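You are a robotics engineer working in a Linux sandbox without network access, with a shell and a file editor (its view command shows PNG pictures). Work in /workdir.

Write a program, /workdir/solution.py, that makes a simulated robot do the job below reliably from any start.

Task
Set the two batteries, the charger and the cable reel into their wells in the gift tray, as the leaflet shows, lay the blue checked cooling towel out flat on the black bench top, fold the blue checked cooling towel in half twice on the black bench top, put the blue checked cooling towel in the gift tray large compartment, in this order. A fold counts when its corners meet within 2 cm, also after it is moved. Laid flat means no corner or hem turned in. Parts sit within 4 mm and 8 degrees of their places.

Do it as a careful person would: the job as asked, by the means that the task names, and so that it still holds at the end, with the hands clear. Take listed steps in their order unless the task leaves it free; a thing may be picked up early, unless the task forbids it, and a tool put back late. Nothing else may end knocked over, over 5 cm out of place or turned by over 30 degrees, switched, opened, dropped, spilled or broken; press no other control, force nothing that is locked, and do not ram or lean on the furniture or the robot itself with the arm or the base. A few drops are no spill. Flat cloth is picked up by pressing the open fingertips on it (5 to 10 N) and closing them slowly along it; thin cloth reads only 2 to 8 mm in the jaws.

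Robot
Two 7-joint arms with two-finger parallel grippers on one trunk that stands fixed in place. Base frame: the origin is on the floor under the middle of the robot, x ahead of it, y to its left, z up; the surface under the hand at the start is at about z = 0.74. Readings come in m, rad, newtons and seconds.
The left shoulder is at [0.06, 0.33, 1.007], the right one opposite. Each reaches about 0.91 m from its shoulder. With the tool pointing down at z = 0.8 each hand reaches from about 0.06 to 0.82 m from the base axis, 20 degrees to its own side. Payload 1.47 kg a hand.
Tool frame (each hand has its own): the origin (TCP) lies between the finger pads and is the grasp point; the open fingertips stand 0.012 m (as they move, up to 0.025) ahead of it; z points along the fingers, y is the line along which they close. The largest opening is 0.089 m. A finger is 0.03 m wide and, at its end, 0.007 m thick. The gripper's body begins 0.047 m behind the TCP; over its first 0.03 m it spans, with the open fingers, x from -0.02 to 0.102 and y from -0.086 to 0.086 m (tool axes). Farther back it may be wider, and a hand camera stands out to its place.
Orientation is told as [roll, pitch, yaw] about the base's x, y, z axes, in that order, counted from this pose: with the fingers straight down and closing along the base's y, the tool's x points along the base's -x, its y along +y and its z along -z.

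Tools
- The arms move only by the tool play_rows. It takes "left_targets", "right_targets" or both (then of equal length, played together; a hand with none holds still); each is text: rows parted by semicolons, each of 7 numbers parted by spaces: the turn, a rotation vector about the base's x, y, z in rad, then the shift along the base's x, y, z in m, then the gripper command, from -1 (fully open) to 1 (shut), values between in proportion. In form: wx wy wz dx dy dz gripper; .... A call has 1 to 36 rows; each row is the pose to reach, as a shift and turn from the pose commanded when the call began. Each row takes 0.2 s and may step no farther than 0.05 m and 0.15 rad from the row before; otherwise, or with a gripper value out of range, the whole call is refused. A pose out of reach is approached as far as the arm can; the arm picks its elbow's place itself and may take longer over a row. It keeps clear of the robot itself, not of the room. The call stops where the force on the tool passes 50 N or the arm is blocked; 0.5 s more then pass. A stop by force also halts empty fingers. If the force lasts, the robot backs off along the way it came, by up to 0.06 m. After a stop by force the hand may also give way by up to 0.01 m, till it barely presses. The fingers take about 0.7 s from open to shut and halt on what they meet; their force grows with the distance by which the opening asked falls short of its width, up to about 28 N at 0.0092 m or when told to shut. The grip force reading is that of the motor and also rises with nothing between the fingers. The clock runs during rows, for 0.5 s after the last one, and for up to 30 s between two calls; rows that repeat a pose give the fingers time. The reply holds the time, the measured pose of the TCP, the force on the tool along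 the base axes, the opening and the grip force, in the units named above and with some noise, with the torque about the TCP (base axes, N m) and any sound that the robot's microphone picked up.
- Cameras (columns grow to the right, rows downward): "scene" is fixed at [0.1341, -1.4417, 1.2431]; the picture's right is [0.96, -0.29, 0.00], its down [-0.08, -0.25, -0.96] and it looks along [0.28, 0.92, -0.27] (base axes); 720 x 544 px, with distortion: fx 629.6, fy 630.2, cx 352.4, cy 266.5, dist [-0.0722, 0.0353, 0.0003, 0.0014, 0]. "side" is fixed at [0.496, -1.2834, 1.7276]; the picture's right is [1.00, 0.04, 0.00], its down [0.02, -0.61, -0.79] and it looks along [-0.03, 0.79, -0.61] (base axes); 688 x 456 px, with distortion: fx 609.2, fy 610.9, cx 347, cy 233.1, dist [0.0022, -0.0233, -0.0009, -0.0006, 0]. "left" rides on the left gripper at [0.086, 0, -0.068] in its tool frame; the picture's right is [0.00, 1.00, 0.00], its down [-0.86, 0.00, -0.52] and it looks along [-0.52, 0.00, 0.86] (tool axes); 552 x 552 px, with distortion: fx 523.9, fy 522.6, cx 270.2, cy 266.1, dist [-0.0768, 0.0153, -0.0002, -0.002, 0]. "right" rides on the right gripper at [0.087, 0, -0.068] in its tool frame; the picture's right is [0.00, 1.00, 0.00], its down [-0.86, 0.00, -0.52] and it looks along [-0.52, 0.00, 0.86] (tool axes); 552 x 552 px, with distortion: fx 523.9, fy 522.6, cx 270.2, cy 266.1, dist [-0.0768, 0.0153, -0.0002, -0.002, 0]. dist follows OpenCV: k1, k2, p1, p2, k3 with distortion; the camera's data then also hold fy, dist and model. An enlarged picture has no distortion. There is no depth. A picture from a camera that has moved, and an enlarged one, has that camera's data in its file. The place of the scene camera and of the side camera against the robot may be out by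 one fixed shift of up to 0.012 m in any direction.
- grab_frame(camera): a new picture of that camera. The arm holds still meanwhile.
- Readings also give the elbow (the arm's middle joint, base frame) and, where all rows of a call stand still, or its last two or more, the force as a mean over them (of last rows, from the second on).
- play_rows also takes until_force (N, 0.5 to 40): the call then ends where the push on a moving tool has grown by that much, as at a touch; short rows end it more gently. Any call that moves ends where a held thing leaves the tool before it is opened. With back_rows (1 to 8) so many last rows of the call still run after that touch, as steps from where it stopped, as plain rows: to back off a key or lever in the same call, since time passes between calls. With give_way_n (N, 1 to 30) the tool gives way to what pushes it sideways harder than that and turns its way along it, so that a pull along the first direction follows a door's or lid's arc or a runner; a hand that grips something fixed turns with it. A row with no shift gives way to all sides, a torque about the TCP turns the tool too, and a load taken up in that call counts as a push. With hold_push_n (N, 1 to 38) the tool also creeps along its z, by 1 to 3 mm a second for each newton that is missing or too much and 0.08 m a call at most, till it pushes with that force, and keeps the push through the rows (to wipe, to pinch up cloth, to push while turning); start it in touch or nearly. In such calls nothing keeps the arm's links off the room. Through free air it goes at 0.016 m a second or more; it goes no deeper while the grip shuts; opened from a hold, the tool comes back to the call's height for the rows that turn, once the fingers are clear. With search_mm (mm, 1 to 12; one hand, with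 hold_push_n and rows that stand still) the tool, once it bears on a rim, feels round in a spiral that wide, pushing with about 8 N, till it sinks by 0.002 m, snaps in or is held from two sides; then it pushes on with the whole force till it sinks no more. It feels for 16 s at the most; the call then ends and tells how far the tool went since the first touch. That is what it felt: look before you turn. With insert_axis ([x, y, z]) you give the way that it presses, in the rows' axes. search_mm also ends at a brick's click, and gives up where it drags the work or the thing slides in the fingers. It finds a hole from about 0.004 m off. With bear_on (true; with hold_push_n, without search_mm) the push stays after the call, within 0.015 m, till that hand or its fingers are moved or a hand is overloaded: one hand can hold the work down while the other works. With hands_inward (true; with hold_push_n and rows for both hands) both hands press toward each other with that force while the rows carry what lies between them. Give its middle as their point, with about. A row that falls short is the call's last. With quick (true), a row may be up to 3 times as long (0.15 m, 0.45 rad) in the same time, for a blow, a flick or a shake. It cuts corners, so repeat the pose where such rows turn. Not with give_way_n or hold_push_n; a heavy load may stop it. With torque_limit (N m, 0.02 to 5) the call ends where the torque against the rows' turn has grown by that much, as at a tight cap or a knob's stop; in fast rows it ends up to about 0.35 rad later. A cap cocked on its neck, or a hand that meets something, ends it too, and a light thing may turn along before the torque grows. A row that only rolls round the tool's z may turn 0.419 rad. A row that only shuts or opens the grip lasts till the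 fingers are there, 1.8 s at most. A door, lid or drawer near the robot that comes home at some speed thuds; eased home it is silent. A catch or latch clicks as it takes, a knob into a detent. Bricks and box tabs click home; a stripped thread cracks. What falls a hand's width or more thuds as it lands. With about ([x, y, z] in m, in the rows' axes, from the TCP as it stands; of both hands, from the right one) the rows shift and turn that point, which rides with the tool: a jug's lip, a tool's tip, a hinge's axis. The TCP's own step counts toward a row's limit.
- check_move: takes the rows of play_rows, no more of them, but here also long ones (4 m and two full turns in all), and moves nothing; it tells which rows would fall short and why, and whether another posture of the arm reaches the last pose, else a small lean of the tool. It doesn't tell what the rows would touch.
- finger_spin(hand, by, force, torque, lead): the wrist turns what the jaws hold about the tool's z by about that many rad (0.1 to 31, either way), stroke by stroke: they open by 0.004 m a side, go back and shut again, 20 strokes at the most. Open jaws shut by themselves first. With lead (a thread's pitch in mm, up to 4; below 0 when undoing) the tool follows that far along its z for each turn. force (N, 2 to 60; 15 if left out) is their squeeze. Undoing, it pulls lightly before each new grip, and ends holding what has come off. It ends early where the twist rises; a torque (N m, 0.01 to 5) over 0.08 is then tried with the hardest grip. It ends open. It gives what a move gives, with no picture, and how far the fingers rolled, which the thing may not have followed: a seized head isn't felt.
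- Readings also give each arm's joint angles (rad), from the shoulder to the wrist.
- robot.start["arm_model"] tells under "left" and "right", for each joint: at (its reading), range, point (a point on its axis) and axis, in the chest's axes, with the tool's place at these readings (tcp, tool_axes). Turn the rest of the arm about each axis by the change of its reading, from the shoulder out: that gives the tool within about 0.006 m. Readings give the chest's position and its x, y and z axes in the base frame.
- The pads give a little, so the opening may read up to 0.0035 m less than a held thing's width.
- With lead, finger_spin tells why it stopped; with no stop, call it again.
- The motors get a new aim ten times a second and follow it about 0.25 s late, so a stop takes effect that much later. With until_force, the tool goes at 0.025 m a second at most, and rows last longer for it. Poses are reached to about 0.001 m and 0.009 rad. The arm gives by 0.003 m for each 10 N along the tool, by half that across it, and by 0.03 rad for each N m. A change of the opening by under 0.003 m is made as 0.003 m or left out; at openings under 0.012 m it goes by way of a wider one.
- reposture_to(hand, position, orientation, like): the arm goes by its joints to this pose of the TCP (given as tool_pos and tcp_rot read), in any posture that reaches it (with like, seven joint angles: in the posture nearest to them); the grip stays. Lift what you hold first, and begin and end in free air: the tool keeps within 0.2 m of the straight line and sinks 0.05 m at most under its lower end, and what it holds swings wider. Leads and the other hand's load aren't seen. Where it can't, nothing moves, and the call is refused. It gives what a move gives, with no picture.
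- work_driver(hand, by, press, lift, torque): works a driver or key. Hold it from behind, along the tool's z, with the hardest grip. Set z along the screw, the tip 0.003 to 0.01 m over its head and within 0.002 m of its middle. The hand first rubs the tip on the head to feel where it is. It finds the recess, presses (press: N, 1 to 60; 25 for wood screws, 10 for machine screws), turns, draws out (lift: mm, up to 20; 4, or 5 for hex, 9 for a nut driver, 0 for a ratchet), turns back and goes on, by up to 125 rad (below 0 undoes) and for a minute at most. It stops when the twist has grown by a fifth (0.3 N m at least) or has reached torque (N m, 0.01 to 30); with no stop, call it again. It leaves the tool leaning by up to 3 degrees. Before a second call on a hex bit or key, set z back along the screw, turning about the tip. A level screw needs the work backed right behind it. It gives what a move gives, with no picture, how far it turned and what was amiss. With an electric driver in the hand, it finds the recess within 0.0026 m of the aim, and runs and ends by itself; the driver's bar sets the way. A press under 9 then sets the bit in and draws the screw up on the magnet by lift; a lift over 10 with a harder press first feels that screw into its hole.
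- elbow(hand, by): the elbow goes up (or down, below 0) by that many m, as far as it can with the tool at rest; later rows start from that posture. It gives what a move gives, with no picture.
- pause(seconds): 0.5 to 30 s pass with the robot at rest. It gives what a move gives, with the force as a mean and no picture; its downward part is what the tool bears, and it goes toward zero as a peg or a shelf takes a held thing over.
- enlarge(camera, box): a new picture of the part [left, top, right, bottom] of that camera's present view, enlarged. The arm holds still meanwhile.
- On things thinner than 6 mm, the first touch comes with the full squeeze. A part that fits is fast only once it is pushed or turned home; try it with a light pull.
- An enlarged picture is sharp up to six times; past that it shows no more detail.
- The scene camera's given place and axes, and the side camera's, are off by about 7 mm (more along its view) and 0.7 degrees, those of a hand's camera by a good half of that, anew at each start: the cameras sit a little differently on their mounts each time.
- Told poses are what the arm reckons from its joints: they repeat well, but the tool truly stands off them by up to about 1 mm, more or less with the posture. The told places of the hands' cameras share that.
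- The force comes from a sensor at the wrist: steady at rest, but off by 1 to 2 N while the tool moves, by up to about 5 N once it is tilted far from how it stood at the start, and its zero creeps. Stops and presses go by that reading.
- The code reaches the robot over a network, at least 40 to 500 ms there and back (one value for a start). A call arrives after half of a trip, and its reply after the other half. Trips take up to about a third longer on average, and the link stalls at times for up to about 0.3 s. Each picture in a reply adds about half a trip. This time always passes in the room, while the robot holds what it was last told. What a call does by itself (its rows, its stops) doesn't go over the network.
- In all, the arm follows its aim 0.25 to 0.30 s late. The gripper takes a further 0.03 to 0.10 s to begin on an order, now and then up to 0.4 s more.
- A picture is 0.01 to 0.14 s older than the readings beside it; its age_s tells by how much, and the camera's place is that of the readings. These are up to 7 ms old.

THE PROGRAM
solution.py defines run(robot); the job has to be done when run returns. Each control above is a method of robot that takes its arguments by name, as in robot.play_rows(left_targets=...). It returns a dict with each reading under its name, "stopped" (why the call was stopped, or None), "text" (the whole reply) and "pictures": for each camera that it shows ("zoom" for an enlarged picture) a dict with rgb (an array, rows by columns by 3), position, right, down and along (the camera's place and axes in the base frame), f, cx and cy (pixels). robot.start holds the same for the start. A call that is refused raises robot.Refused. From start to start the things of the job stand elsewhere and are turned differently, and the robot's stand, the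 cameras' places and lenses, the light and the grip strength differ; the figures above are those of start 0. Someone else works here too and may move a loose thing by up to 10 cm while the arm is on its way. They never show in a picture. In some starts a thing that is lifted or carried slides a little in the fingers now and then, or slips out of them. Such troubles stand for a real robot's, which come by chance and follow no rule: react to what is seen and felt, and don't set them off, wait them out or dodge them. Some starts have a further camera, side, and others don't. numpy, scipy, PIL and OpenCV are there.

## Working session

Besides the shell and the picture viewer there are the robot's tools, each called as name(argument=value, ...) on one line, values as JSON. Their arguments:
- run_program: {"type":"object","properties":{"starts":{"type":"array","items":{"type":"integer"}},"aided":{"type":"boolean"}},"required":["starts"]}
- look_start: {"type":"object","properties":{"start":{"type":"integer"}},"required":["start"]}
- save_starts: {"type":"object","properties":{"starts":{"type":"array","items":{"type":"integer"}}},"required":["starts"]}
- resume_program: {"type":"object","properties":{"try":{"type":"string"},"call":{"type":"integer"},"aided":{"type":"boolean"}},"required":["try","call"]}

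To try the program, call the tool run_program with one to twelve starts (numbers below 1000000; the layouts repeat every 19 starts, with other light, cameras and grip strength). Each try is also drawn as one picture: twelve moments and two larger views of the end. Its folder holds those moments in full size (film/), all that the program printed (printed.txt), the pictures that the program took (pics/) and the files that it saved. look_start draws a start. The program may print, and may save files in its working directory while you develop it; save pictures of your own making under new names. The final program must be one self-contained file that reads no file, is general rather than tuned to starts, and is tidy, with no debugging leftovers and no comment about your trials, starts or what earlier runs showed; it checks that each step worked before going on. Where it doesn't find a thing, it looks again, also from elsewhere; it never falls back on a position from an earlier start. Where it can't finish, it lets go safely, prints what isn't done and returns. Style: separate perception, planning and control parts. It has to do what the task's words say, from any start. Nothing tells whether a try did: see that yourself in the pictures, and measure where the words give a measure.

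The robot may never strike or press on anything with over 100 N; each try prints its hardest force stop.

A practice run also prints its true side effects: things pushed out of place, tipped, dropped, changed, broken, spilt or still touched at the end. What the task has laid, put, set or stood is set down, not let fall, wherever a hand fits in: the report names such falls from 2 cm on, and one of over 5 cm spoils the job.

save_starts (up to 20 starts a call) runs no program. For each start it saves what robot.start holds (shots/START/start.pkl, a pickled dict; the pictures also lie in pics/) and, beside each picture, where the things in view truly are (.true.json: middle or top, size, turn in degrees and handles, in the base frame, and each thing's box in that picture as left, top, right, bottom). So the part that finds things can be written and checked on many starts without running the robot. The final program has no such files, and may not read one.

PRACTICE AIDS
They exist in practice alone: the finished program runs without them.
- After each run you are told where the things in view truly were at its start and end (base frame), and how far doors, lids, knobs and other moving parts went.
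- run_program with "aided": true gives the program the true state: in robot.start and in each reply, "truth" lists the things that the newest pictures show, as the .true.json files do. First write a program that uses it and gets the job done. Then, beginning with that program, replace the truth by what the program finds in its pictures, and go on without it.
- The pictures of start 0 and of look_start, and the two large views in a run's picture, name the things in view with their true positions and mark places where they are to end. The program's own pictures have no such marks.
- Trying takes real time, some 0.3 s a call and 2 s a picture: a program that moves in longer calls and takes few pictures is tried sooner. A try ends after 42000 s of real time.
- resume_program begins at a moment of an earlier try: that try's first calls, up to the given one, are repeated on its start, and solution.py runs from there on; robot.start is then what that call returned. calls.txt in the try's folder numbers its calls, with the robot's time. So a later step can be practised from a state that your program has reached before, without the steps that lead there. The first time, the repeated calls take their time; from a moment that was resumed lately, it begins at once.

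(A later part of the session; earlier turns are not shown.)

```bash
cd /workdir/dev; cat a_head.py b_see.py
```

```text
import contextlib
import functools
import itertools
import math
from dataclasses import dataclass, replace

import cv2
import numpy as np
from scipy import ndimage
from scipy.optimize import least_squares
from scipy.spatial.transform import Rotation

HANDS = ("left", "right")
SIDE = {"left": 1, "right": -1}
FULL_OPENING = 0.089
TOOL_DOWN = np.diag([-1.0, 1.0, -1.0])
SHOULDER = {"left": np.array([0.06, 0.33]), "right": np.array([0.06, -0.33])}
UP = np.array([0.0, 0.0, 1.0])
BENCH_Z = 0.74
MOST_STRETCH = 0.625
MOUNT_SPREAD = np.array([0.003, 0.003, 0.003, 0.005, 0.005, 0.005])


def unit(v):
    v = np.asarray(v, float)
    return v / max(np.linalg.norm(v), 1e-12)


def heading(angle):
    return np.array([math.cos(angle), math.sin(angle)])


def angle_of(v):
    return math.atan2(v[1], v[0])


def wrap(angle, around=0.0, period=2 * math.pi):
    """The equivalent of an angle that lies nearest to `around`."""
    return around + (angle - around + period / 2) % period - period / 2


def left_of(v):
    return np.array([-v[1], v[0]])


def at_height(xy, z):
    return np.array([xy[0], xy[1], z])


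def bounding_box(outline):
    """The smallest rectangle round an outline: its middle, the direction of its length, its length and width."""
    middle, sides, turn = cv2.minAreaRect(np.float32(outline * 1000))
    yaw = math.radians(turn) + (math.pi / 2 if sides[0] < sides[1] else 0.0)
    return np.array(middle) / 1000, yaw, max(sides) / 1000, min(sides) / 1000


def disc(size):
    return cv2.getStructuringElement(cv2.MORPH_ELLIPSE, (round(size) | 1,) * 2)


@dataclass
class Pose:
    """A hand's state: TCP, turn about the vertical (not wrapped), lean and jaw opening.

    `lean` points the way the wrist is tipped away from the TCP; its length is the angle."""
    p: np.ndarray
    yaw: float
    lean: np.ndarray = (0.0, 0.0)
    opening: float = FULL_OPENING

    def __post_init__(self):
        self.p = np.array(self.p, float)
        self.lean = np.array(self.lean, float)

    @property
    def axes(self):
        tip = Rotation.from_rotvec([-self.lean[1], self.lean[0], 0.0])
        return (tip * Rotation.from_rotvec([0.0, 0.0, self.yaw])).as_matrix() @ TOOL_DOWN

    @staticmethod
    def from_axes(p, axes, near_yaw, opening):
        back = -axes[:, 2]
        lean = unit(back[:2]) * math.acos(np.clip(back[2], -1, 1))
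        upright = Rotation.from_rotvec([lean[1], -lean[0], 0.0]).as_matrix() @ axes
        return Pose(p, wrap(angle_of(-upright[:2, 0]), near_yaw), lean, opening)

    def but(self, **changes):
        return replace(self, **changes)

    def shifted(self, shift):
        return replace(self, p=self.p + shift)

    def at_z(self, z):
        return replace(self, p=at_height(self.p, z))

    def toward(self, other, share):
        def mix(a, b):
            return a + (b - a) * share
        return Pose(mix(self.p, other.p), mix(self.yaw, other.yaw), mix(self.lean, other.lean),
                    mix(self.opening, other.opening))

    def turn_to(self, other):
        return abs(other.yaw - self.yaw) + np.linalg.norm(other.lean - self.lean)


def arm_stretch(hand, pose):
    """How far the wrist joint has to be from the shoulder for this pose."""
    along = pose.axes[:, 2]
    d = pose.p - 0.247 * along - at_height(SHOULDER[hand], 1.007)
    return math.hypot(d @ along, np.linalg.norm(np.cross(d, along)) - 0.076)


def wrist_offset(hand, pose):
    return pose.p[:2] - 0.247 * pose.axes[:2, 2] - SHOULDER[hand]


def within_reach(hand, pose):
    """The pose, leant toward the shoulder or away from it as far as is needed to reach it."""
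    home = unit(SHOULDER[hand] - pose.p[:2]) * (1 if arm_stretch(hand, pose) > MOST_STRETCH else -1)
    for extra in np.arange(0.0, 1.1, 0.02):
        leant = pose.but(lean=pose.lean + extra * home)
        if arm_stretch(hand, leant) <= MOST_STRETCH and np.linalg.norm(wrist_offset(hand, leant)) > 0.18:
            return leant
    return pose



# ---------------------------------------------------------------- perception: cameras

class View:
    """A picture and its camera. `mount` corrects the camera's place (shift, turn) on its hand."""

    def __init__(self, picture, mount=(0.0,) * 6):
        self.picture = picture
        told = np.column_stack([picture["right"], picture["down"], picture["along"]])
        self.centre = picture["position"] + told @ mount[:3]
        self.axes = told @ Rotation.from_rotvec(mount[3:]).as_matrix()
        self.focal = np.array([picture["f"], picture.get("fy", picture["f"])])
        self.middle = np.array([picture["cx"], picture["cy"]])
        self.lens = np.array(picture.get("dist", np.zeros(5)), float)
        self.size = np.array(picture["rgb"].shape[1::-1])

    def rgb(self):
        """The picture without its colour cast, judged by its dull pixels."""
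        rgb = self.picture["rgb"].astype(np.float32)
        sample = cv2.blur(rgb, (5, 5))[::4, ::4].reshape(-1, 3) + 1
        shares = sample / sample.mean(axis=1, keepdims=True)
        dull = (np.ptp(shares, axis=1) < 0.3) & (sample.min(axis=1) > 12) & (sample.max(axis=1) < 240)
        return rgb / np.median(shares[dull], axis=0) if dull.sum() > 200 else rgb

    def slopes(self, points):
        local = (np.asarray(points, float) - self.centre) @ self.axes
        return local[..., :2] / np.maximum(local[..., 2:], 1e-3)

    def pixels(self, points):
        x, y = np.moveaxis(np.clip(self.slopes(points), -1.2, 1.2), -1, 0)
        k1, k2, p1, p2, k3 = self.lens
        r2 = x * x + y * y
        radial = 1 + r2 * (k1 + r2 * (k2 + r2 * k3))
        bent = np.stack([x * radial + 2 * p1 * x * y + p2 * (r2 + 2 * x * x),
                         y * radial + 2 * p2 * x * y + p1 * (r2 + 2 * y * y)], axis=-1)
        return self.middle + self.focal * bent

    def slopes_at(self, pixels):
        bent = (np.asarray(pixels, float).reshape(-1, 1, 2) - self.middle) / self.focal
        return cv2.undistortPoints(bent, np.eye(3), self.lens).reshape(-1, 2)

    def on_level(self, pixels, z):
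        """Where the rays of these pixels meet the level plane at height z."""
        slopes = self.slopes_at(pixels)
        rays = np.column_stack([slopes, np.ones(len(slopes))]) @ self.axes.T
        return self.centre[:2] + rays[:, :2] * (z - self.centre[2]) / np.minimum(rays[:, 2:], -1e-3)

    def shows(self, points, margin=3):
        """Which points lie in the picture, clear of its border and of the open fingers."""
        pixels, slopes = self.pixels(points), self.slopes(points)
        inside = np.all((pixels >= margin) & (pixels <= self.size - 1 - margin), axis=-1)
        return inside & ~((slopes[..., 1] > 0.15) & (np.abs(slopes[..., 0]) > 0.33))

    def sample(self, points, image=None):
        """The colours (or the values of `image`) seen at a two-dimensional array of points."""
        at = self.pixels(points).astype(np.float32)
        return cv2.remap(self.rgb if image is None else image, at[..., 0], at[..., 1], cv2.INTER_LINEAR)


# ---------------------------------------------------------------- perception: rigid parts

def rounded_cylinder(radius, length, edge):
    """Points on the rims of a cylinder that stands along z."""
    around = np.linspace(0, 2 * math.pi, 48, endpoint=False)
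    return np.array([[*heading(a) * (radius - edge * (1 - math.cos(b))),
                      end * (length / 2 - edge * (1 - math.sin(b)))]
                     for a in around for b in (0.0, 0.8, 1.57) for end in (-1, 1)])


def rounded_box(size, edge):
    ball = np.array([unit(v) for v in itertools.product((0, 1, 2), repeat=3) if any(v)])
    corner = np.array(size) / 2 - edge + edge * ball
    return np.concatenate([corner * signs for signs in itertools.product((-1, 1), repeat=3)])


@dataclass(eq=False)
class Kind:
    """A kind of part, with points on its surface and the mix of red, green and blue that shows it up.

    Its x axis is its length and points to its marked end: a battery's plus pole, the charger's port."""
    name: str
    length: float
    width: float
    height: float
    hull: np.ndarray
    colour: tuple


BATTERY = Kind("battery", 0.065, 0.018, 0.018, rounded_cylinder(0.009, 0.065, 0.001)[:, ::-1], (-1, 0, 1))
CHARGER = Kind("charger", 0.052, 0.036, 0.022, rounded_box((0.052, 0.036, 0.022), 0.003), (0.4, 0.4, 0.2))
REEL = Kind("cable reel", 0.046, 0.046, 0.018, rounded_cylinder(0.023, 0.018, 0.0003), (1, -1, 0))
COMPASS = np.array([heading(a) for a in np.linspace(0, 2 * math.pi, 40, endpoint=False)])


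@dataclass(eq=False)
class Part:
    """A part as seen. `outline` is its extent in the picture toward each point of the COMPASS."""
    kind: Kind
    p: np.ndarray
    yaw: float
    outline: np.ndarray = None
    misfit: float = 0.0

    def points(self, local):
        return self.p + np.asarray(local) @ Rotation.from_rotvec(self.yaw * UP).as_matrix().T

    def gap_to(self, other):
        return np.linalg.norm((self.p - other.p)[:2])

    def nudged(self, x, y, turn):
        return replace(self, p=self.p + [x, y, 0.0], yaw=self.yaw + turn)

    def outline_errors(self, view, swell):
        """How far, in pixels, the seen outline stands out from the expected one all around."""
        extents = view.slopes(self.points(self.kind.hull)) @ COMPASS.T
        seen, most = self.outline - swell / view.focal[0], extents.max(axis=0)
        if self.kind is CHARGER:  # a shaded side may be as dark as the bench
            least = extents[self.kind.hull[:, 2] > self.kind.height / 2 - 0.0031].max(axis=0)
            return (seen - np.clip(seen, least, most)) * view.focal[0]
        return (seen - most) * view.focal[0]


def colour_signal(rgb, kind):
    signal = rgb @ np.float32(kind.colour)
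    return signal * (np.ptp(rgb, axis=2) < 0.3 * rgb.max(axis=2)) if kind is CHARGER else signal


def has_colour(rgb, kind):
    return colour_signal(rgb, kind) > (0.4 if kind is BATTERY else 0.12) * (rgb @ np.abs(np.float32(kind.colour)) + 40)


def coloured_patches(view, kind):
    """Outlines (pixels) of the patches that have the colour of this kind of part."""
    rgb = cv2.GaussianBlur(view.rgb, (0, 0), 0.7)
    signal = colour_signal(rgb, kind)
    if kind is CHARGER:
        dark, light = np.percentile(signal, [35, 99.8])
        levels = [(signal > dark + share * (light - dark), 0.35) for share in (0.35, 0.55, 0.8)]
    else:
        levels = [(has_colour(rgb, kind), 0.25)]
    for seeds, share in levels:
        labels, _ = ndimage.label(cv2.morphologyEx(seeds.astype(np.uint8), cv2.MORPH_CLOSE, np.ones((5, 5))))
        for index, box in enumerate(ndimage.find_objects(labels), 1):
            if not 120 < (labels[box] == index).sum() < 60000:
                continue
            pad = 4 + (box[0].stop - box[0].start) // 3
            box = tuple(slice(max(s.start - pad, 0), s.stop + pad) for s in box)
            seed = labels[box] == index
            ground = np.percentile(signal[box][~seed], 60) if kind is CHARGER else 0.0
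            level = ground + share * (np.median(signal[box][seed]) - ground)
            fine = cv2.resize(signal[box], None, fx=3, fy=3, interpolation=cv2.INTER_LINEAR) > level
            pieces, _ = ndimage.label(fine)
            own = np.isin(pieces, np.unique(pieces[1::3, 1::3][seed])) & fine
            if own.any():
                hull = cv2.convexHull(cv2.findNonZero(own.astype(np.uint8))).reshape(-1, 2)
                yield (hull - 1) / 3 + [box[1].start, box[0].start]


def fit_part(view, guess, pixels):
    """The pose near the guess in which a part best explains an outline; its misfit is in metres."""
    guess = replace(guess, outline=(view.slopes_at(pixels) @ COMPASS.T).max(axis=0))
    freedom = np.array([0.05, 0.05, 1.0])

    def errors(v):
        return np.concatenate([guess.nudged(*v[:3] * freedom).outline_errors(view, v[3]), v[:3], [2 * v[3] - 1]])

    fit = least_squares(errors, [0, 0, 0, 0.5], loss="soft_l1", f_scale=0.7, x_scale="jac", max_nfev=40)
    part = guess.nudged(*fit.x[:3] * freedom)
    part.misfit = np.sqrt(np.mean(fit.fun[:-4] ** 2)) * np.linalg.norm(part.p - view.centre) / view.focal[0]
    return part


def find_parts(view, kind, tray):
    """The parts of a kind that lie on the bench, wholly in view."""
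    parts = []
    for pixels in coloured_patches(view, kind):
        z = BENCH_Z + kind.height / 2
        middle, yaw, length, _ = bounding_box(view.on_level(pixels, z))
        p = at_height(middle, z)
        if 0.7 < length / kind.length < 1.6 and not tray.covers(p) and not tray.in_leaflet_zone(p):
            fits = [fit_part(view, Part(kind, p, yaw + extra), pixels)
                    for extra in ((0.0, math.pi / 2) if kind is CHARGER else (0.0,))]
            parts.append(min(fits, key=lambda part: part.misfit))
    parts = sorted((p for p in parts if p.misfit < 0.0009 and view.shows(p.points(kind.hull)).all()),
                   key=lambda part: part.misfit)
    return [part for k, part in enumerate(parts) if all(part.gap_to(better) > 0.015 for better in parts[:k])]


def fit_mount(sightings):
    """A hand camera's mounting error from pictures of one resting part: (mount, misfits in pixels)."""
    first = sightings[0][1]

    def errors(v):
        rows = []
        for picture, seen in sightings:
            part = replace(first, outline=seen.outline).nudged(*v[6:8] / 1000, v[8] / 30)
            errors = part.outline_errors(View(picture, v[:6] * MOUNT_SPREAD), 0.0)
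            rows.append(errors - np.clip(errors.mean(), v[9] - 0.4, v[9] + 0.4))
        return np.concatenate([*rows, v[:6], [1e-3 * v[8], 2 * (v[9] - 0.5)]])

    fit = least_squares(errors, np.zeros(10), loss="soft_l1", f_scale=1.0)
    misfits = fit.fun[:-8].reshape(len(sightings), -1)
    return fit.x[:6] * MOUNT_SPREAD, np.sqrt(np.mean(misfits ** 2, axis=1))


def pointed_right_way(view, part):
    """The part with its yaw toward its marked end, as told by the end that faces the camera."""
    if part.kind is REEL:
        return part
    part = replace(part, yaw=wrap(part.yaw, angle_of(view.centre - part.p), math.pi))
    up, across = np.meshgrid(np.arange(-28, 21) * 0.00025, np.arange(-52, 53) * 0.00025, indexing="ij")
    face = view.sample(part.points(np.dstack([np.full(up.shape, part.kind.length / 2), across, up])))
    off_middle = np.abs(across[0])
    if part.kind is BATTERY:  # the bare metal disc is smaller at the plus pole
        face = face[16:, off_middle < 0.0076]
        blue = (face[..., 2] - face[..., 0]) / (face[..., 2] + face[..., 0] + 10)
        marked = np.percentile((blue < 0.5 * np.percentile(blue, 92)).sum(axis=1), 85) * 0.00025 < 0.0098
    else:  # the port is a dark slot
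        light = face.mean(axis=2) + 2
        marked = np.min(light[:, off_middle < 0.004].mean(axis=1) / light[:, off_middle > 0.009].mean(axis=1)) < 0.6
    return part if marked else replace(part, yaw=part.yaw + math.pi)
```

```bash
cd /workdir/dev; cat b_tray.py c_plan.py
```

```text
# ---------------------------------------------------------------- perception: the tray

TRAY_HALF = np.array([0.125, 0.15])
TRAY_FLOOR, TRAY_RIM, WELL_RIM = BENCH_Z + 0.004, BENCH_Z + 0.03, BENCH_Z + 0.015
DIVIDER_Y, WELLS_Y, COMPARTMENT_Y = -0.0505, -0.0995, 0.049
# The leaflet's order: each part, its well's place in the row, and the way its marked end points.
WELLS = ((BATTERY, -0.094, math.pi / 2), (BATTERY, -0.052, math.pi / 2),
         (CHARGER, 0.008, -math.pi / 2), (REEL, 0.08, math.pi / 2))


def wall_edges(walls):
    """Points on both edges of the walls' light tops, with the level normals toward the top.

    A wall is given by the two ends of its middle line, its top's width and its height."""
    points, normals = [], []
    for a, b, width, z in walls:
        a, b = np.array(a), np.array(b)
        for xy, side in itertools.product(np.linspace(a, b, max(2, round(np.linalg.norm(b - a) / 0.004))), (-1, 1)):
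            normals.append(at_height(side * left_of(unit(b - a)), 0.0))
            points.append(at_height(xy, z) - normals[-1] * width / 2)
    return np.array(points), np.array(normals)


def tray_walls():
    x, y = TRAY_HALF - 0.0015
    return ([((at, -0.135), (at, 0.135), 0.003, TRAY_RIM) for at in (-x, x)]
            + [((-0.11, at), (0.11, at), 0.003, TRAY_RIM) for at in (-y, DIVIDER_Y, y)])


def well_walls():
    walls = []
    for (kind, at, _), side, end in itertools.product(WELLS, (-1, 1), (-1, 1)):
        x, y = kind.width / 2, kind.length / 2
        walls += [((at + side * (x + 0.0027), WELLS_Y + end * 0.016),
                   (at + side * (x + 0.0027), WELLS_Y + end * (y - 0.001)), 0.0012, WELL_RIM),
                  ((at + side * 0.002, WELLS_Y + end * (y + 0.0027)),
                   (at + side * x, WELLS_Y + end * (y + 0.0027)), 0.0012, WELL_RIM)]
    return walls


TRAY_EDGES = wall_edges(tray_walls() + well_walls())


@dataclass
class Tray:
    """Where the tray stands. Its x axis runs along the row of wells, away from the robot."""
    centre: np.ndarray
    yaw: float
    quality: float = 0.0

    def points(self, local):
        return at_height(self.centre, 0.0) + np.asarray(local) @ Rotation.from_rotvec(self.yaw * UP).as_matrix().T

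    def local(self, points):
        along = heading(self.yaw)
        return (np.asarray(points)[..., :2] - self.centre) @ np.column_stack([along, left_of(along)])

    def covers(self, points, margin=0.0):
        return np.all(np.abs(self.local(points)) < TRAY_HALF + margin, axis=-1)

    def in_leaflet_zone(self, points):
        """Which points lie in the space behind the tray where the leaflet leans on its stand."""
        x, y = np.moveaxis(self.local(points), -1, 0)
        height = np.asarray(points)[..., 2] - BENCH_Z
        return (x > 0.135 + 0.25 * height) & (y < 0.38) & (height < 0.3)

    def ground_under(self, points):
        """How high the tray, or else the bench, is where a finger comes down."""
        past_divider = self.local(points)[..., 1] - DIVIDER_Y
        on_wall = ~self.covers(points, -0.003) | (np.abs(past_divider) < 0.0015)
        return np.select([~self.covers(points), on_wall, past_divider < 0], [BENCH_Z, TRAY_RIM, WELL_RIM], TRAY_FLOOR)

    def seat(self, well):
        """A part as it should sit in its well."""
        kind, at, yaw = well
        return Part(kind, self.points([at, WELLS_Y, TRAY_FLOOR + kind.height / 2]), self.yaw + yaw)


def refine_tray(view, tray, reach):
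    """The tray's pose, up to `reach` off the given one, that puts its edges on those of the picture."""
    local, normals = TRAY_EDGES
    step = reach / 20
    offsets = np.arange(-44, 45) * step
    probes = tray.points(local[:, None] + offsets[:, None] * normals[:, None])
    seen = view.shows(probes[:, 24:65:20]).all(axis=1)
    if min(np.abs(normals[seen]).sum(axis=0)[:2]) < 8:
        return replace(tray, quality=0.0)
    light = np.log(view.rgb.mean(axis=2) + 25)
    slope = ndimage.gaussian_filter1d(view.sample(probes[seen], light), max(1.0, 0.0003 / step), axis=1, order=1)
    slope /= np.abs(slope).max(axis=1, keepdims=True) + 0.003
    local, normals = local[seen], normals[seen]
    pivot = local[:, :2].mean(axis=0)
    arms = local[:, :2] - pivot
    levers = np.column_stack([normals[:, :2], (normals[:, 1] * arms[:, 0] - normals[:, 0] * arms[:, 1]) / 0.2])
    best = np.zeros(3)
    for spacing, count in ((2.0, 10), (0.3, 6)):
        trials = best + spacing * np.array(list(itertools.product(range(-count, count + 1), repeat=3)))
        at = np.clip(44 + trials @ levers.T, 0, 87.99)
        low, rows = at.astype(int), np.arange(len(levers))
        scores = (slope[rows, low] * (1 + low - at) + slope[rows, low + 1] * (at - low)).mean(axis=1)
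        best = trials[scores.argmax()]
    turn = best[2] * step / 0.2
    shift = best[:2] * step - turn * left_of(pivot)
    return Tray(tray.points(at_height(shift, 0.0))[:2], tray.yaw + turn, float(scores.max()))


def find_tray(view):
    """Searches a picture for the tray's light rim and divider. None if it is not there."""
    cell, half = 0.003, 130
    middle = view.on_level(view.middle, TRAY_RIM)[0]
    grid = np.stack(np.meshgrid(*[(np.arange(2 * half + 1) - half) * cell] * 2, indexing="ij"), axis=-1) + middle
    grid = np.dstack([grid, np.full(grid.shape[:2], TRAY_RIM)])
    light = cv2.GaussianBlur(view.sample(grid, np.log(cv2.blur(view.rgb.mean(axis=2), (3, 3)) + 25)), (0, 0), 0.7)
    slopes = [np.clip(np.gradient(light, axis=k), -0.08, 0.08) * view.shows(grid, 8) for k in (0, 1)]
    local, normals = wall_edges(tray_walls())
    outer = np.sum(normals[:, :2] * local[:, :2], axis=1) < 0
    local, normals = local[outer], normals[outer]
    best = (0.035 * len(local), None)
    for yaw in np.arange(-0.6, 0.61, 0.025):
        turned = Tray(np.zeros(2), yaw)
        cells = tuple(np.round(turned.points(local)[:, :2] / cell).astype(int).T + 70)
        score = 0.0
        for k in (0, 1):
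            kernel = np.zeros((141, 141), np.float32)
            np.add.at(kernel, cells, turned.points(normals)[:, k])
            score = score + cv2.filter2D(slopes[k].astype(np.float32), -1, kernel, borderType=cv2.BORDER_CONSTANT)
        if score.max() > best[0]:
            best = (score.max(), Tray(grid[np.unravel_index(score.argmax(), score.shape)][:2], yaw))
    return best[1] and refine_tray(view, refine_tray(view, best[1], 0.01), 0.005)


def white_patch(rgb, free):
    """On a plan with cells of 1 mm, the broad patch that is lighter than the tray's floor."""
    light = cv2.morphologyEx(colour_signal(rgb, CHARGER), cv2.MORPH_CLOSE, disc(5)) * free
    light = cv2.morphologyEx(light, cv2.MORPH_OPEN, disc(13))
    floor = cv2.morphologyEx(light, cv2.MORPH_OPEN, disc(55))
    peak = np.unravel_index(np.argmax(light), light.shape)
    ground = cv2.dilate(floor, disc(71))[peak]
    note("white", light[peak], ground, floor.max())
    labels, _ = ndimage.label(light > ground + 0.35 * (light[peak] - ground))
    return (labels == labels[peak]) & (light[peak] > 1.1 * floor.max())


def find_stray(view, kind, tray, seated):
    """The outline from above of a part that lies in the tray or at its wall, tilted or not. None if there is none."""
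    local = np.stack(np.meshgrid(np.arange(-210, 150), np.arange(-235, 236), [0]), axis=-1)[:, :, 0] * 0.001
    points = tray.points(local + (TRAY_FLOOR + kind.height) * UP)
    rgb = cv2.GaussianBlur(view.sample(points), (0, 0), 0.8)
    free = view.shows(points).astype(np.uint8)
    for part in (part for part in seated if part.kind is kind):
        hidden = tray.local(view.on_level(view.pixels(part.points(kind.hull * 1.06)), TRAY_FLOOR + kind.height))
        cv2.fillConvexPoly(free, cv2.convexHull(np.int32(np.round((hidden - local[0, 0, :2]) * 1000))), 0)
    if kind is CHARGER:
        patches = white_patch(rgb, free)
    else:
        patches = cv2.morphologyEx(has_colour(rgb, kind) * free, cv2.MORPH_OPEN, disc(5)) > 0
    labels, count = ndimage.label(cv2.dilate(patches.astype(np.uint8), disc(27)))
    pieces = [points[patches & (labels == label)][:, :2] for label in range(1, count + 1)]
    pieces = [piece for piece in pieces if 250 < len(piece) < 3500 and tray.covers(piece, 0.02).any()]
    return cv2.convexHull(np.float32(max(pieces, key=len))).reshape(-1, 2).astype(float) if pieces else None


# ---------------------------------------------------------------- planning: the hands and the parts

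CAMERA_AT = np.array([0.0865, 0.0, -0.068])
CAMERA_ALONG = np.array([-0.5177, 0.0, 0.8556])
CAMERA_TILT = 0.544
CARRY_LIFT = 0.046
GRIP_HEIGHT = 0.0065  # of the fingertips over a part's underside: they do not fit between a well's brackets


def fingertip_lead(opening):
    """How far the fingertips stand ahead of the TCP; they swing forward as they close."""
    return math.sqrt(0.055 ** 2 - (opening / 2 - 0.0085) ** 2) - 0.03


def middle_yaw(hand, xy):
    """The yaw in the middle of the wrist's range, with the camera facing away from the shoulder."""
    return angle_of(xy[:2] - SHOULDER[hand]) + SIDE[hand] * math.pi


def is_comfortable(hand, pose, tray=None):
    """Whether the arm takes this pose well inside its limits and clear of the leaflet."""
    offset = wrist_offset(hand, pose)
    outline = pose.p + np.array([[0.115, 0, -0.05], [0, 0.07, -0.05], [0, -0.07, -0.05], [0, 0, 0.02]]) @ pose.axes.T
    return (arm_stretch(hand, pose) < MOST_STRETCH and np.linalg.norm(offset) > 0.18 + 0.08 * np.linalg.norm(pose.lean)
            and abs(pose.yaw - angle_of(offset) - SIDE[hand] * math.pi) < 2.75
            and not (tray and tray.in_leaflet_zone(outline).any()))


def viewpoint(hand, target, distance, yaw, tray=None, tilt=CAMERA_TILT):
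    """A comfortable pose from which the hand's camera looks at the target.

    The hand's tilt is kept near the given one, by default that for a view straight down."""
    for change in (0, -1, 1, -2, 2, -3, 3, -4, 4, -5, 5, -6):
        pose = Pose(np.zeros(3), yaw, heading(yaw) * (tilt + 0.11 * change))
        pose.p = target - pose.axes @ (CAMERA_AT + distance * CAMERA_ALONG)
        if pose.p[2] > 0.83 and is_comfortable(hand, pose, tray):
            return pose
    return None


def calibration_poses(hand, target, tray):
    """Views of one spot from near and far and from several sides."""
    poses = []
    for quarters, distance, aside in ((0, 0.36, 0.1), (0, 0.36, -0.1), (0, 0.19, 0.0), (1, 0.19, 0.0),
                                      (1, 0.36, -0.1), (-1, 0.36, 0.1), (-1, 0.19, 0.0)):
        yaw = middle_yaw(hand, target) + quarters * math.pi / 2
        spot = target + at_height(left_of(heading(yaw)) * aside, 0.0)
        poses.append(viewpoint(hand, spot, distance, yaw, tray, tilt=0.1 if quarters else CAMERA_TILT))
    return [pose for pose in poses if pose and np.linalg.norm(pose.lean) < 0.7]


def parking_pose(hand):
    return Pose([0.38, SIDE[hand] * 0.45, 1.05], SIDE[hand] * math.pi)


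def upright_pose(hand, xy, tip_z, yaw, opening, tray):
    """The upright pose with the fingertips at a place; of the two yaws that do, the more comfortable."""
    p, yaw = at_height(xy, tip_z + fingertip_lead(opening)), wrap(yaw, middle_yaw(hand, xy), math.pi)
    poses = [Pose(p, yaw + turn, opening=opening) for turn in (0.0, math.pi, -math.pi)]
    return next((pose for pose in poses if is_comfortable(hand, pose, tray)), poses[0])


def grasp_pose(hand, part, tray, others):
    """Where the TCP goes to take a part across its width."""
    kind, yaw = part.kind, part.yaw
    if kind is REEL:  # the jaws close past whatever stands nearest
        wall = tray.points(at_height(np.clip(tray.local(part.p), -TRAY_HALF, TRAY_HALF), 0.0))[:2] - part.p[:2]
        near = [unit((o.p - part.p)[:2]) * (o.gap_to(part) - o.kind.length / 2) for o in others if o.gap_to(part) > 0.03]
        yaw = angle_of(min([wall, *near], key=np.linalg.norm))
    return upright_pose(hand, part.p[:2], BENCH_Z + GRIP_HEIGHT, yaw, kind.width, tray).but(opening=kind.width + 0.014)


def ground_under(points, tray, parts):
    """The height of the highest thing under some points of the plan."""
    ground = tray.ground_under(points).max()
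    for part in parts:
        along, across = ((points - part.p[:2]) @ np.column_stack([heading(part.yaw), left_of(heading(part.yaw))])).T
        if np.any((np.abs(along) < part.kind.length / 2) & (np.abs(across) < part.kind.width / 2)):
            ground = max(ground, part.p[2] + part.kind.height / 2)
    return ground


def stray_grasps(hand, kind, outline, tray, others):
    """Poses, best first and all unlike, in which the fingers get down beside a part that lies anyhow."""
    middle, lie, _, _ = bounding_box(outline)
    top = tray.ground_under(middle + 0.7 * (outline - middle)).max() + kind.height
    finger = np.stack(np.meshgrid(np.linspace(-0.016, 0.016, 17), np.linspace(0.002, 0.0135, 7)), axis=-1).reshape(-1, 2)
    found = []
    for turn, aside in itertools.product(np.arange(24) * math.pi / 24, (0.0, 0.004, -0.004, 0.008, -0.008, 0.012, -0.012)):
        axes = np.array([heading(lie + turn), left_of(heading(lie + turn))])
        low, high = np.percentile((outline - middle) @ axes[1], [0, 100])
        fingers = np.vstack([finger + [aside, high], -finger + [aside, low]]) @ axes + middle
        tips = max(ground_under(fingers, tray, others) + 0.0015, top - 0.016)
        skew = 0.0 if kind is REEL else abs(wrap(turn, 0.0, math.pi / 2))
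        bite = top - tips - (0.007 if kind is BATTERY and high - low < 0.05 else 0.0)
        if bite > 0.003 and skew < 0.3 and high - low < FULL_OPENING - 0.01:
            pose = upright_pose(hand, middle + [aside, (low + high) / 2] @ axes, tips, lie + turn, high - low + 0.007, tray)
            found.append((min(bite, 0.01) - 0.01 * skew - 0.2 * abs(aside) - 0.02 * (high - low), pose))
    poses = []
    for _, pose in sorted(found, key=lambda entry: -entry[0]):
        if all(abs(wrap(pose.yaw - better.yaw, 0.0, math.pi)) > 0.7 for better in poses):
            poses.append(pose)
    return poses


def spare_spot(tray, parts):
    """A clear place on the bench, left of the tray."""
    spots = [tray.points([x, y, 0.0])[:2] for y in (0.23, 0.31) for x in (-0.1, -0.02, 0.05)]
    return max(spots, key=lambda spot: min([0.11] + [np.linalg.norm(part.p[:2] - spot) for part in parts]))


def carried(part, before, after):
    """Where a part goes with an upright hand that moves from one pose to another."""
    turn = after.yaw - before.yaw
    return replace(part, p=after.p + Rotation.from_rotvec(turn * UP).apply(part.p - before.p), yaw=part.yaw + turn)


def pose_to_set(hand, pose, part, seat):
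    """The upright pose that brings a part, now held at `pose`, to its seat."""
    yaw = wrap(pose.yaw + seat.yaw - part.yaw, middle_yaw(hand, seat.p))
    if part.kind is REEL:
        yaw = wrap(seat.yaw, pose.yaw, math.pi)
    goal = Pose(pose.p, yaw, opening=pose.opening)
    return goal.shifted(seat.p - carried(part, pose, goal).p)
```

```bash
cd /workdir/dev; cat d_ctl.py e_parts.py
```

```text
# ---------------------------------------------------------------- control
class Arms:
    """Moves the hands through poses and keeps the newest readings."""

    def __init__(self, robot):
        self.robot = robot
        self.reading = robot.start
        self.pose = {}
        for hand in HANDS:
            self.pose[hand] = Pose(np.zeros(3), 0.0, opening=robot.start[hand + "_opening"])
        self._take(robot.start)

    def _take(self, reply):
        self.reading = reply
        for hand, old in self.pose.items():
            axes = Rotation.from_euler("xyz", reply[hand + "_tcp_rot"]).as_matrix() @ TOOL_DOWN
            self.pose[hand] = Pose.from_axes(reply[hand + "_tool_pos"], axes, old.yaw, old.opening)

    def opening(self, hand):
        return self.reading[hand + "_opening"]

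    def force(self, hand):
        return np.array(self.reading.get(hand + "_mean force", self.reading[hand + "_force"]))

    def load(self, hand):
        return np.concatenate([self.force(hand), self.reading[hand + "_wrist_torque"]])

    def _rows(self, hand, poses):
        start = self.pose[hand]
        rows = []
        for pose in poses:
            turn = Rotation.from_matrix(pose.axes @ start.axes.T).as_rotvec()
            grip = np.clip(1 - 2 * pose.opening / FULL_OPENING, -1, 1)
            rows.append(" ".join("%.5f" % v for v in (*turn, *(pose.p - start.p), grip)))
        return "; ".join(rows)

    def _sample(self, paths, step, turn, jaw):
        """Cuts the hands' waypoint lists into rows of equal number."""
        rows = {hand: [] for hand in paths}
        last = {hand: self.pose[hand] for hand in paths}
        for goals in zip(*paths.values()):
            goals = dict(zip(paths, goals))
            count = max(max(np.linalg.norm(goals[h].p - last[h].p) / step,
                            last[h].turn_to(goals[h]) / turn,
                            abs(goals[h].opening - last[h].opening) / jaw) for h in paths)
            count = max(1, math.ceil(count - 1e-6))
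            for hand in paths:
                rows[hand] += [last[hand].toward(goals[hand], (k + 1) / count) for k in range(count)]
            last = goals
        return rows

    def move(self, paths, step=0.04, turn=0.14, jaw=0.03, settle=0, **options):
        """Takes each hand through its waypoints. Returns why it stopped early, or None."""
        paths = {h: [p] if isinstance(p, Pose) else list(p) for h, p in paths.items()}
        for hand in paths:
            paths[hand] += paths[hand][-1:] * settle
        for _ in range(8):
            rows = self._sample(paths, step, turn, jaw)
            count = min(36, *map(len, rows.values()))
            while count > 1 and any(self.pose[h].turn_to(p) > 3.0 for h in rows for p in rows[h][:count]):
                count -= 1
            reply = self.robot.play_rows(
                **{h + "_targets": self._rows(h, rows[h][:count]) for h in rows}, **options)
            for hand in rows:
                old, new = self.pose[hand], rows[hand][count - 1]
                self.pose[hand] = old.but(yaw=(old.yaw + new.yaw) / 2, opening=new.opening)
            self._take(reply)
            paths = {hand: rows[hand][count:] for hand in rows}
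            if reply["stopped"] or not any(paths.values()):
                break
        return reply["stopped"]

    def pause(self, seconds):
        self._take(self.robot.pause(seconds=seconds))

    def swing(self, hand, pose):
        """Takes a hand to a pose by its joints, ending with the elbow up and the wrist untwisted."""
        azimuth = angle_of(wrist_offset(hand, pose))
        side = -1 if hand == "left" else 1
        like = [side * azimuth, -0.1, 0.0, 1.9, 0.0, 1.2, side * (azimuth - pose.yaw) - math.pi]
        turn = Rotation.from_matrix(pose.axes @ TOOL_DOWN).as_euler("xyz")
        reply = self.robot.reposture_to(hand=hand, position=pose.p.tolist(), orientation=turn.tolist(), like=like)
        self.pose[hand] = self.pose[hand].but(yaw=pose.yaw)
        self._take(reply)

    def is_twisted(self, hand):
        joints = self.reading[hand + "_joint angles"]
        return abs(joints[2]) > 0.9 or abs(joints[4]) > 0.7 or joints[5] < 0

    def straighten(self, hand):
        """Brings a drifted arm back to its plain posture, with the hand where it is."""
        if self.is_twisted(hand):
            with contextlib.suppress(self.robot.Refused):
                self.swing(hand, self.pose[hand])

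    def approach(self, goals):
        """Takes empty hands to their goals; long ways are made by the joints, so that the arms arrive untwisted."""
        for hand, goal in goals.items():
            now = self.pose[hand]
            if self.is_twisted(hand) or np.linalg.norm((goal.p - now.p)[:2]) > 0.15 or now.turn_to(goal) > 1.7:
                self.move({hand: within_reach(hand, now.at_z(max(now.p[2], 0.9)))})
                with contextlib.suppress(self.robot.Refused):
                    self.swing(hand, within_reach(hand, goal.at_z(max(goal.p[2], 0.92))))
        return self.travel(goals, clear=0.83)

    def is_at(self, hand, pose):
        return np.linalg.norm(self.pose[hand].p - pose.p) < 0.008 and self.pose[hand].turn_to(pose) < 0.06

    def travel(self, goals, clear=0.0):
        """Takes hands through free air, no lower on the way than `clear`, and sees that they arrive."""
        paths = {}
        for hand, goal in goals.items():
            now = self.pose[hand]
            path = [now.at_z(max(now.p[2], clear)), goal.at_z(max(goal.p[2], clear)), goal]
            paths[hand] = [within_reach(hand, pose) for pose in path]
        for _ in range(2):
            if self.move(paths) and any(np.linalg.norm(self.force(hand)) > 15 for hand in goals):
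                self.move({hand: self.pose[hand].shifted(0.05 * UP) for hand in goals})
            if all(self.is_at(hand, path[-1]) for hand, path in paths.items()):
                return True
            paths = {hand: path[1:] or path for hand, path in paths.items()}
        for hand, path in paths.items():
            if not self.is_at(hand, path[-1]):
                self.move({hand: self.pose[hand].at_z(max(self.pose[hand].p[2], 0.9))})
                try:
                    self.swing(hand, path[-1].at_z(max(path[-1].p[2], 0.9)))
                except self.robot.Refused:
                    return False
                self.move({hand: path[-1]})
        return all(self.is_at(hand, path[-1]) for hand, path in paths.items())


class Eyes:
    """Takes pictures with the hands' cameras and keeps what is known about their mounts."""

    def __init__(self, robot):
        self.robot = robot
        self.mount = {hand: np.zeros(6) for hand in HANDS}

    def look(self, hand):
        return View(self.robot.grab_frame(camera=hand)["pictures"][hand], self.mount[hand])


# ---------------------------------------------------------------- the job: getting to know the bench

class Unfinished(Exception):
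    """A step that could not be done."""


class Bench:
    """The robot at the bench, and what it has seen there."""

    def __init__(self, robot):
        self.arms, self.eyes = Arms(robot), Eyes(robot)
        self.tray = None
        self.parts = []

    def park(self, hand):
        self.arms.travel({hand: parking_pose(hand)}, clear=0.9)
        self.arms.straighten(hand)

    def look_at(self, hand, xy, distance):
        """A picture of a spot on the bench from above, or None where the arm cannot take one."""
        target = at_height(xy, BENCH_Z)
        pose = (viewpoint(hand, target, distance, SIDE[hand] * math.pi, self.tray)
                or viewpoint(hand, target, distance, middle_yaw(hand, target), self.tray))
        if pose is None:
            return None
        if self.arms.pose[hand].opening == 0:
            pose.opening = 0.0
        self.arms.travel({hand: pose}, clear=0.86)
        return self.eyes.look(hand)

    def locate_tray(self):
        """Searches for the tray, then measures it from straight above."""
        spots = [] if self.tray is None else [self.tray.centre]
        for xy in spots + [(0.5, -0.3), (0.65, -0.3), (0.5, -0.55), (0.5, -0.05), (0.35, -0.3)]:
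            view = self.look_at("right", xy, 0.55)
            tray = view and find_tray(view)
            view = tray and self.look_at("right", tray.centre + [0.0, -0.02], 0.45)
            tray = view and find_tray(view)
            if tray:
                self.tray = tray
                return
        raise Unfinished("the gift tray was not found")

    def find_edge(self):
        """How far ahead the bench begins."""
        for xy in ((0.35, 0.0), (0.45, -0.1), (0.3, 0.1)):
            view = self.look_at("right", xy, 0.45)
            edge = view and find_bench_edge(view)
            if edge:
                return edge
        raise Unfinished("the bench's edge was not found")

    def note_parts(self, view, kinds=(BATTERY, CHARGER, REEL)):
        seen = [part for kind in kinds for part in find_parts(view, kind, self.tray)]
        self.parts = seen + [old for old in self.parts if all(old.gap_to(new) > 0.025 for new in seen)]
        return seen

    def search_parts(self, enough):
        """Looks over the bench, nearer and nearer, until `enough` holds for the parts seen."""
        near = [(-0.12, -0.08), (-0.12, 0.17), (-0.08, 0.4), (-0.1, -0.25), (0.0, 0.0), (0.12, 0.45), (-0.15, 0.62)]
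        for distance, shift in ((0.5, (0.0, 0.0)), (0.36, (-0.04, 0.1)), (0.42, (0.05, -0.06))):
            for spot in near:
                if enough(self.parts):
                    return True
                view = self.look_at("right", self.tray.points(at_height(np.add(spot, shift), 0.0)), distance)
                if view:
                    self.note_parts(view)
        return enough(self.parts)

    def calibrate(self, hand):
        """Finds how a hand's camera sits on its mount, from several views of one resting part."""
        for _ in range(3):
            plans = [(calibration_poses(hand, part.p, self.tray), part) for part in self.parts if part.kind is not CHARGER]
            poses, part = max(plans, key=lambda plan: len(plan[0]) + 0.5 * (plan[1].kind is REEL), default=([], None))
            sightings = []
            for pose in poses:
                self.arms.travel({hand: pose}, clear=0.86)
                view = self.eyes.look(hand)
                seen = [new for new in self.note_parts(view, [part.kind]) if new.gap_to(part) < 0.03]
                sightings += [(view.picture, new) for new in seen[:1]]
            if len(sightings) < max(2, len(poses) - 2):
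                self.parts = [other for other in self.parts if other is not part]
                continue
            mount, misfits = fit_mount(sightings)
            if np.median(misfits) < 1.0 and misfits.max() < 3.0:
                self.eyes.mount[hand] = mount
                return

    def get_to_know(self):
        self.park("left")
        self.locate_tray()
        self.search_parts(lambda parts: len(parts) >= len(WELLS))
        self.calibrate("right")
        self.park("right")
        self.calibrate("left")
        self.park("left")
        self.locate_tray()


# ---------------------------------------------------------------- the job: parts into their wells

class PartSetter:
    """Sets the parts into their wells with the right hand."""
    hand = "right"

    def __init__(self, bench):
        self.bench, self.arms, self.eyes = bench, bench.arms, bench.eyes
        self.filled, self.troubled = [], False

    @property
    def seated(self):
        return [self.bench.tray.seat(well) for well in self.filled]

    def set_all(self):
        for _ in range(3):
            for well in WELLS:
                if well not in self.filled:
                    self.fill(well)
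            if self.troubled:  # a part that fell may have knocked another
                self.filled = list(filter(self.is_seated, WELLS))
            if len(self.filled) == len(WELLS):
                return
        raise Unfinished("the parts do not stay in their wells")

    def fill(self, well):
        for _ in range(10):
            if self.troubled and self.clear_tray(well) or self.try_to_set(well):
                self.filled.append(well)
                return
            self.troubled = True
        raise Unfinished("the %s is not in its well" % well[0].name)

    def try_to_set(self, well):
        part = self.hover_over(well[0])
        held = part and self.pick_up(part)
        return bool(held) and self.insert(held, well) and self.is_seated(well)

    def hover_over(self, kind):
        """Brings the open hand just above a loose part and returns the part once it is seen at rest there."""
        bench, part = self.bench, None
        for _ in range(10):
            if part is None:
                if not bench.search_parts(lambda parts: any(part.kind is kind for part in parts)):
                    return None
                part, lift = next(part for part in bench.parts if part.kind is kind), 0.07
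            grasp = grasp_pose(self.hand, part, bench.tray, bench.parts)
            self.arms.travel({self.hand: grasp.shifted(lift * UP).but(opening=FULL_OPENING)}, clear=grasp.p[2] + lift)
            view = self.eyes.look(self.hand)
            bench.parts = [other for other in bench.parts if other is not part]
            seen = min(bench.note_parts(view, [kind]), key=part.gap_to, default=None)
            if seen and lift < 0.05 and seen.gap_to(part) < 0.002:
                return pointed_right_way(view, seen)
            lift = 0.04 if seen and seen.gap_to(part) < 0.02 else 0.07
            part = seen
        return None

    def lower(self, goal, guarded=0.024):
        """Lowers the hand, for the last part of the way by touch. Returns how far above the goal it stopped."""
        arms, hand = self.arms, self.hand
        arms.move({hand: goal.at_z(min(goal.p[2] + guarded, arms.pose[hand].p[2]))}, step=0.02)
        arms.move({hand: goal}, step=0.003, until_force=3.5)
        return arms.pose[hand].p[2] - goal.p[2]

    def grip_at(self, grasp, shut_to, rise=0.0):
        """Lowers the open fingers to a grasp and shuts them. False if they were held up or have caught nothing."""
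        arms, hand = self.arms, self.hand
        short = self.lower(grasp, 0.028)
        if short > 0.007:
            return False
        arms.move({hand: grasp.shifted((rise + 1.3 * max(short, 0.0)) * UP).but(opening=shut_to)}, jaw=0.012, settle=1)
        return self.holds()

    def holds(self):
        return self.arms.opening(self.hand) > self.arms.pose[self.hand].opening + 0.008

    def let_go(self, rise=0.06):
        arms, hand = self.arms, self.hand
        arms.move({hand: arms.pose[hand].but(opening=min(arms.opening(hand) + 0.007, FULL_OPENING))}, jaw=0.1, settle=1)
        arms.move({hand: arms.pose[hand].shifted(rise * UP)}, step=0.02)

    def pick_up(self, part):
        """Grips and lifts a part. Returns it as it hangs in the hand, or None."""
        arms, hand, kind = self.arms, self.hand, part.kind
        grasp = grasp_pose(hand, part, self.bench.tray, self.bench.parts)
        grasp.yaw = wrap(grasp.yaw, arms.pose[hand].yaw, math.pi)
        if self.grip_at(grasp, max(kind.width - 0.02, 0.0)) and abs(arms.opening(hand) - kind.width) < 0.005:
            before = arms.pose[hand]
            self.bench.parts = [other for other in self.bench.parts if other.gap_to(part) > 0.02]
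            arms.move({hand: before.shifted(CARRY_LIFT * UP)}, step=0.025)
            if self.holds():
                return carried(replace(part, yaw=before.yaw) if kind is REEL else part, before, arms.pose[hand])
        self.let_go()
        return None

    def insert(self, held, well):
        """Carries the held part to its well and lets it in. A part that will not go in is set aside."""
        arms, hand, bench = self.arms, self.hand, self.bench
        at, depth = arms.pose[hand], WELL_RIM + 0.001 + fingertip_lead(held.kind.width)
        for aside in ((0, 0), (0, 0.0018), (0.002, 0), (-0.002, 0), (0, -0.0018)):
            arms.travel({hand: pose_to_set(hand, at, held, bench.tray.seat(well)).at_z(at.p[2])}, clear=at.p[2])
            tray = refine_tray(self.eyes.look(hand), bench.tray, 0.005)
            check_held(carried(held, at, arms.pose[hand]), tray, bench.tray, arms.opening(hand))
            if tray.quality < 0.13 or not self.holds():
                break
            bench.tray = replace(bench.tray, centre=bench.tray.centre + (tray.seat(well).p - bench.tray.seat(well).p)[:2])
            short = self.lower(pose_to_set(hand, at, held, tray.seat(well)).shifted(at_height(aside, 0.0)).at_z(depth))
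            note("lowered", short * 1000, arms.force(hand))
            if short < 0.002 and self.holds():
                self.let_go(0.025)
                return True
            arms.move({hand: arms.pose[hand].at_z(at.p[2])}, step=0.02)
            if short > 0.0075:  # higher than a bracket would hold it: it has slid in the fingers
                break
        self.set_aside(held.kind, CARRY_LIFT)
        return False

    def set_aside(self, kind, lift):
        """Sets a held part, whose underside is at most `lift` over the bench, down at a clear place."""
        arms, hand = self.arms, self.hand
        spot, now = spare_spot(self.bench.tray, self.bench.parts), arms.pose[hand]
        if self.holds():
            arms.travel({hand: now.but(p=at_height(spot, now.p[2]), yaw=np.clip(now.yaw, -5.0, 0.0))})
        if self.holds():
            self.lower(arms.pose[hand].shifted(-(lift + 0.002) * UP), lift)
            self.bench.parts.insert(0, Part(kind, at_height(spot, BENCH_Z + kind.height / 2), now.yaw))
        self.let_go()

    def is_seated(self, well):
        """Feels the top of what is in a well: a part that rests on the brackets stands too high."""
        arms, hand, seat = self.arms, self.hand, self.bench.tray.seat(well)
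        goal = upright_pose(hand, seat.p[:2], TRAY_FLOOR + seat.kind.height - 0.004, seat.yaw, 0.0, self.bench.tray)
        goal.yaw = wrap(goal.yaw, arms.pose[hand].yaw, math.pi)
        arms.travel({hand: goal.shifted(0.03 * UP)}, clear=goal.p[2] + 0.03)
        error = self.lower(goal) - 0.004
        arms.move({hand: arms.pose[hand].at_z(0.83)})
        note("seated", error * 1000)
        return abs(error) < 0.002

    def look_for_stray(self, kind):
        bench, outline, xy = self.bench, None, self.bench.tray.centre
        for distance in (0.5, 0.3):
            view = bench.look_at(self.hand, xy, distance)
            closer = view and find_stray(view, kind, bench.tray, self.seated)
            note("stray", _D.n - 1, closer is not None and bounding_box(closer), true_part(kind, xy))
            if closer is None:
                break
            outline, xy = closer, bounding_box(closer)[0]
        return outline

    def clear_tray(self, well):
        """Takes out a part that has come to lie in the tray or at its wall. True if it lies in its well instead."""
        bench, kind = self.bench, well[0]
        bench.locate_tray()
        for attempt in range(9):
            outline = self.look_for_stray(kind)
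            if outline is None:
                break
            if np.linalg.norm(bounding_box(outline)[0] - bench.tray.seat(well).p[:2]) < 0.003 and self.is_seated(well):
                return True
            others = self.seated + [part for part in bench.parts if part.kind is not kind]
            grasps = stray_grasps(self.hand, kind, outline, bench.tray, others)[:2]
            if attempt % 3 >= len(grasps):
                self.drag(outline)
            elif self.take_out(kind, grasps[attempt % 3]):
                break
        return False

    def take_out(self, kind, grasp):
        arms, hand = self.arms, self.hand
        arms.travel({hand: grasp.at_z(0.83)}, clear=0.83)
        shut_to = max(grasp.opening - 0.038, 0.0)
        if self.grip_at(grasp, shut_to, fingertip_lead(shut_to) - fingertip_lead(grasp.opening)):
            tips = arms.pose[hand].p[2] - fingertip_lead(arms.opening(hand))
            arms.move({hand: arms.pose[hand].shifted(0.036 * UP)}, step=0.02)
            note("taken", arms.opening(hand), tips, true_part(kind, grasp.p))
            if self.holds():
                self.set_aside(kind, tips + 0.036 - BENCH_Z - 0.003)
                return True
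        self.let_go()
        return False

    def drag(self, outline):
        """Presses lightly on a part that the fingers cannot get round and draws it away from the walls."""
        arms, hand, tray = self.arms, self.hand, self.bench.tray
        middle, lie, _, _ = bounding_box(outline)
        x, y = tray.local(middle)
        toward = tray.points([0.0, WELLS_Y if y < DIVIDER_Y else COMPARTMENT_Y, 0.0])[:2] - middle
        goal = upright_pose(hand, middle, TRAY_FLOOR + 0.01, lie, 0.0, tray)
        arms.travel({hand: goal.at_z(0.84)}, clear=0.84)
        self.lower(goal, 0.05)
        shift = unit(toward) * (0.03 if tray.covers(middle) else -0.03)
        arms.move({hand: arms.pose[hand].shifted(at_height(shift, 0.0))}, step=0.004, hold_push_n=3)
        note("dragged", arms.pose[hand].p, arms.force(hand))
        arms.move({hand: arms.pose[hand].at_z(0.84)})
```

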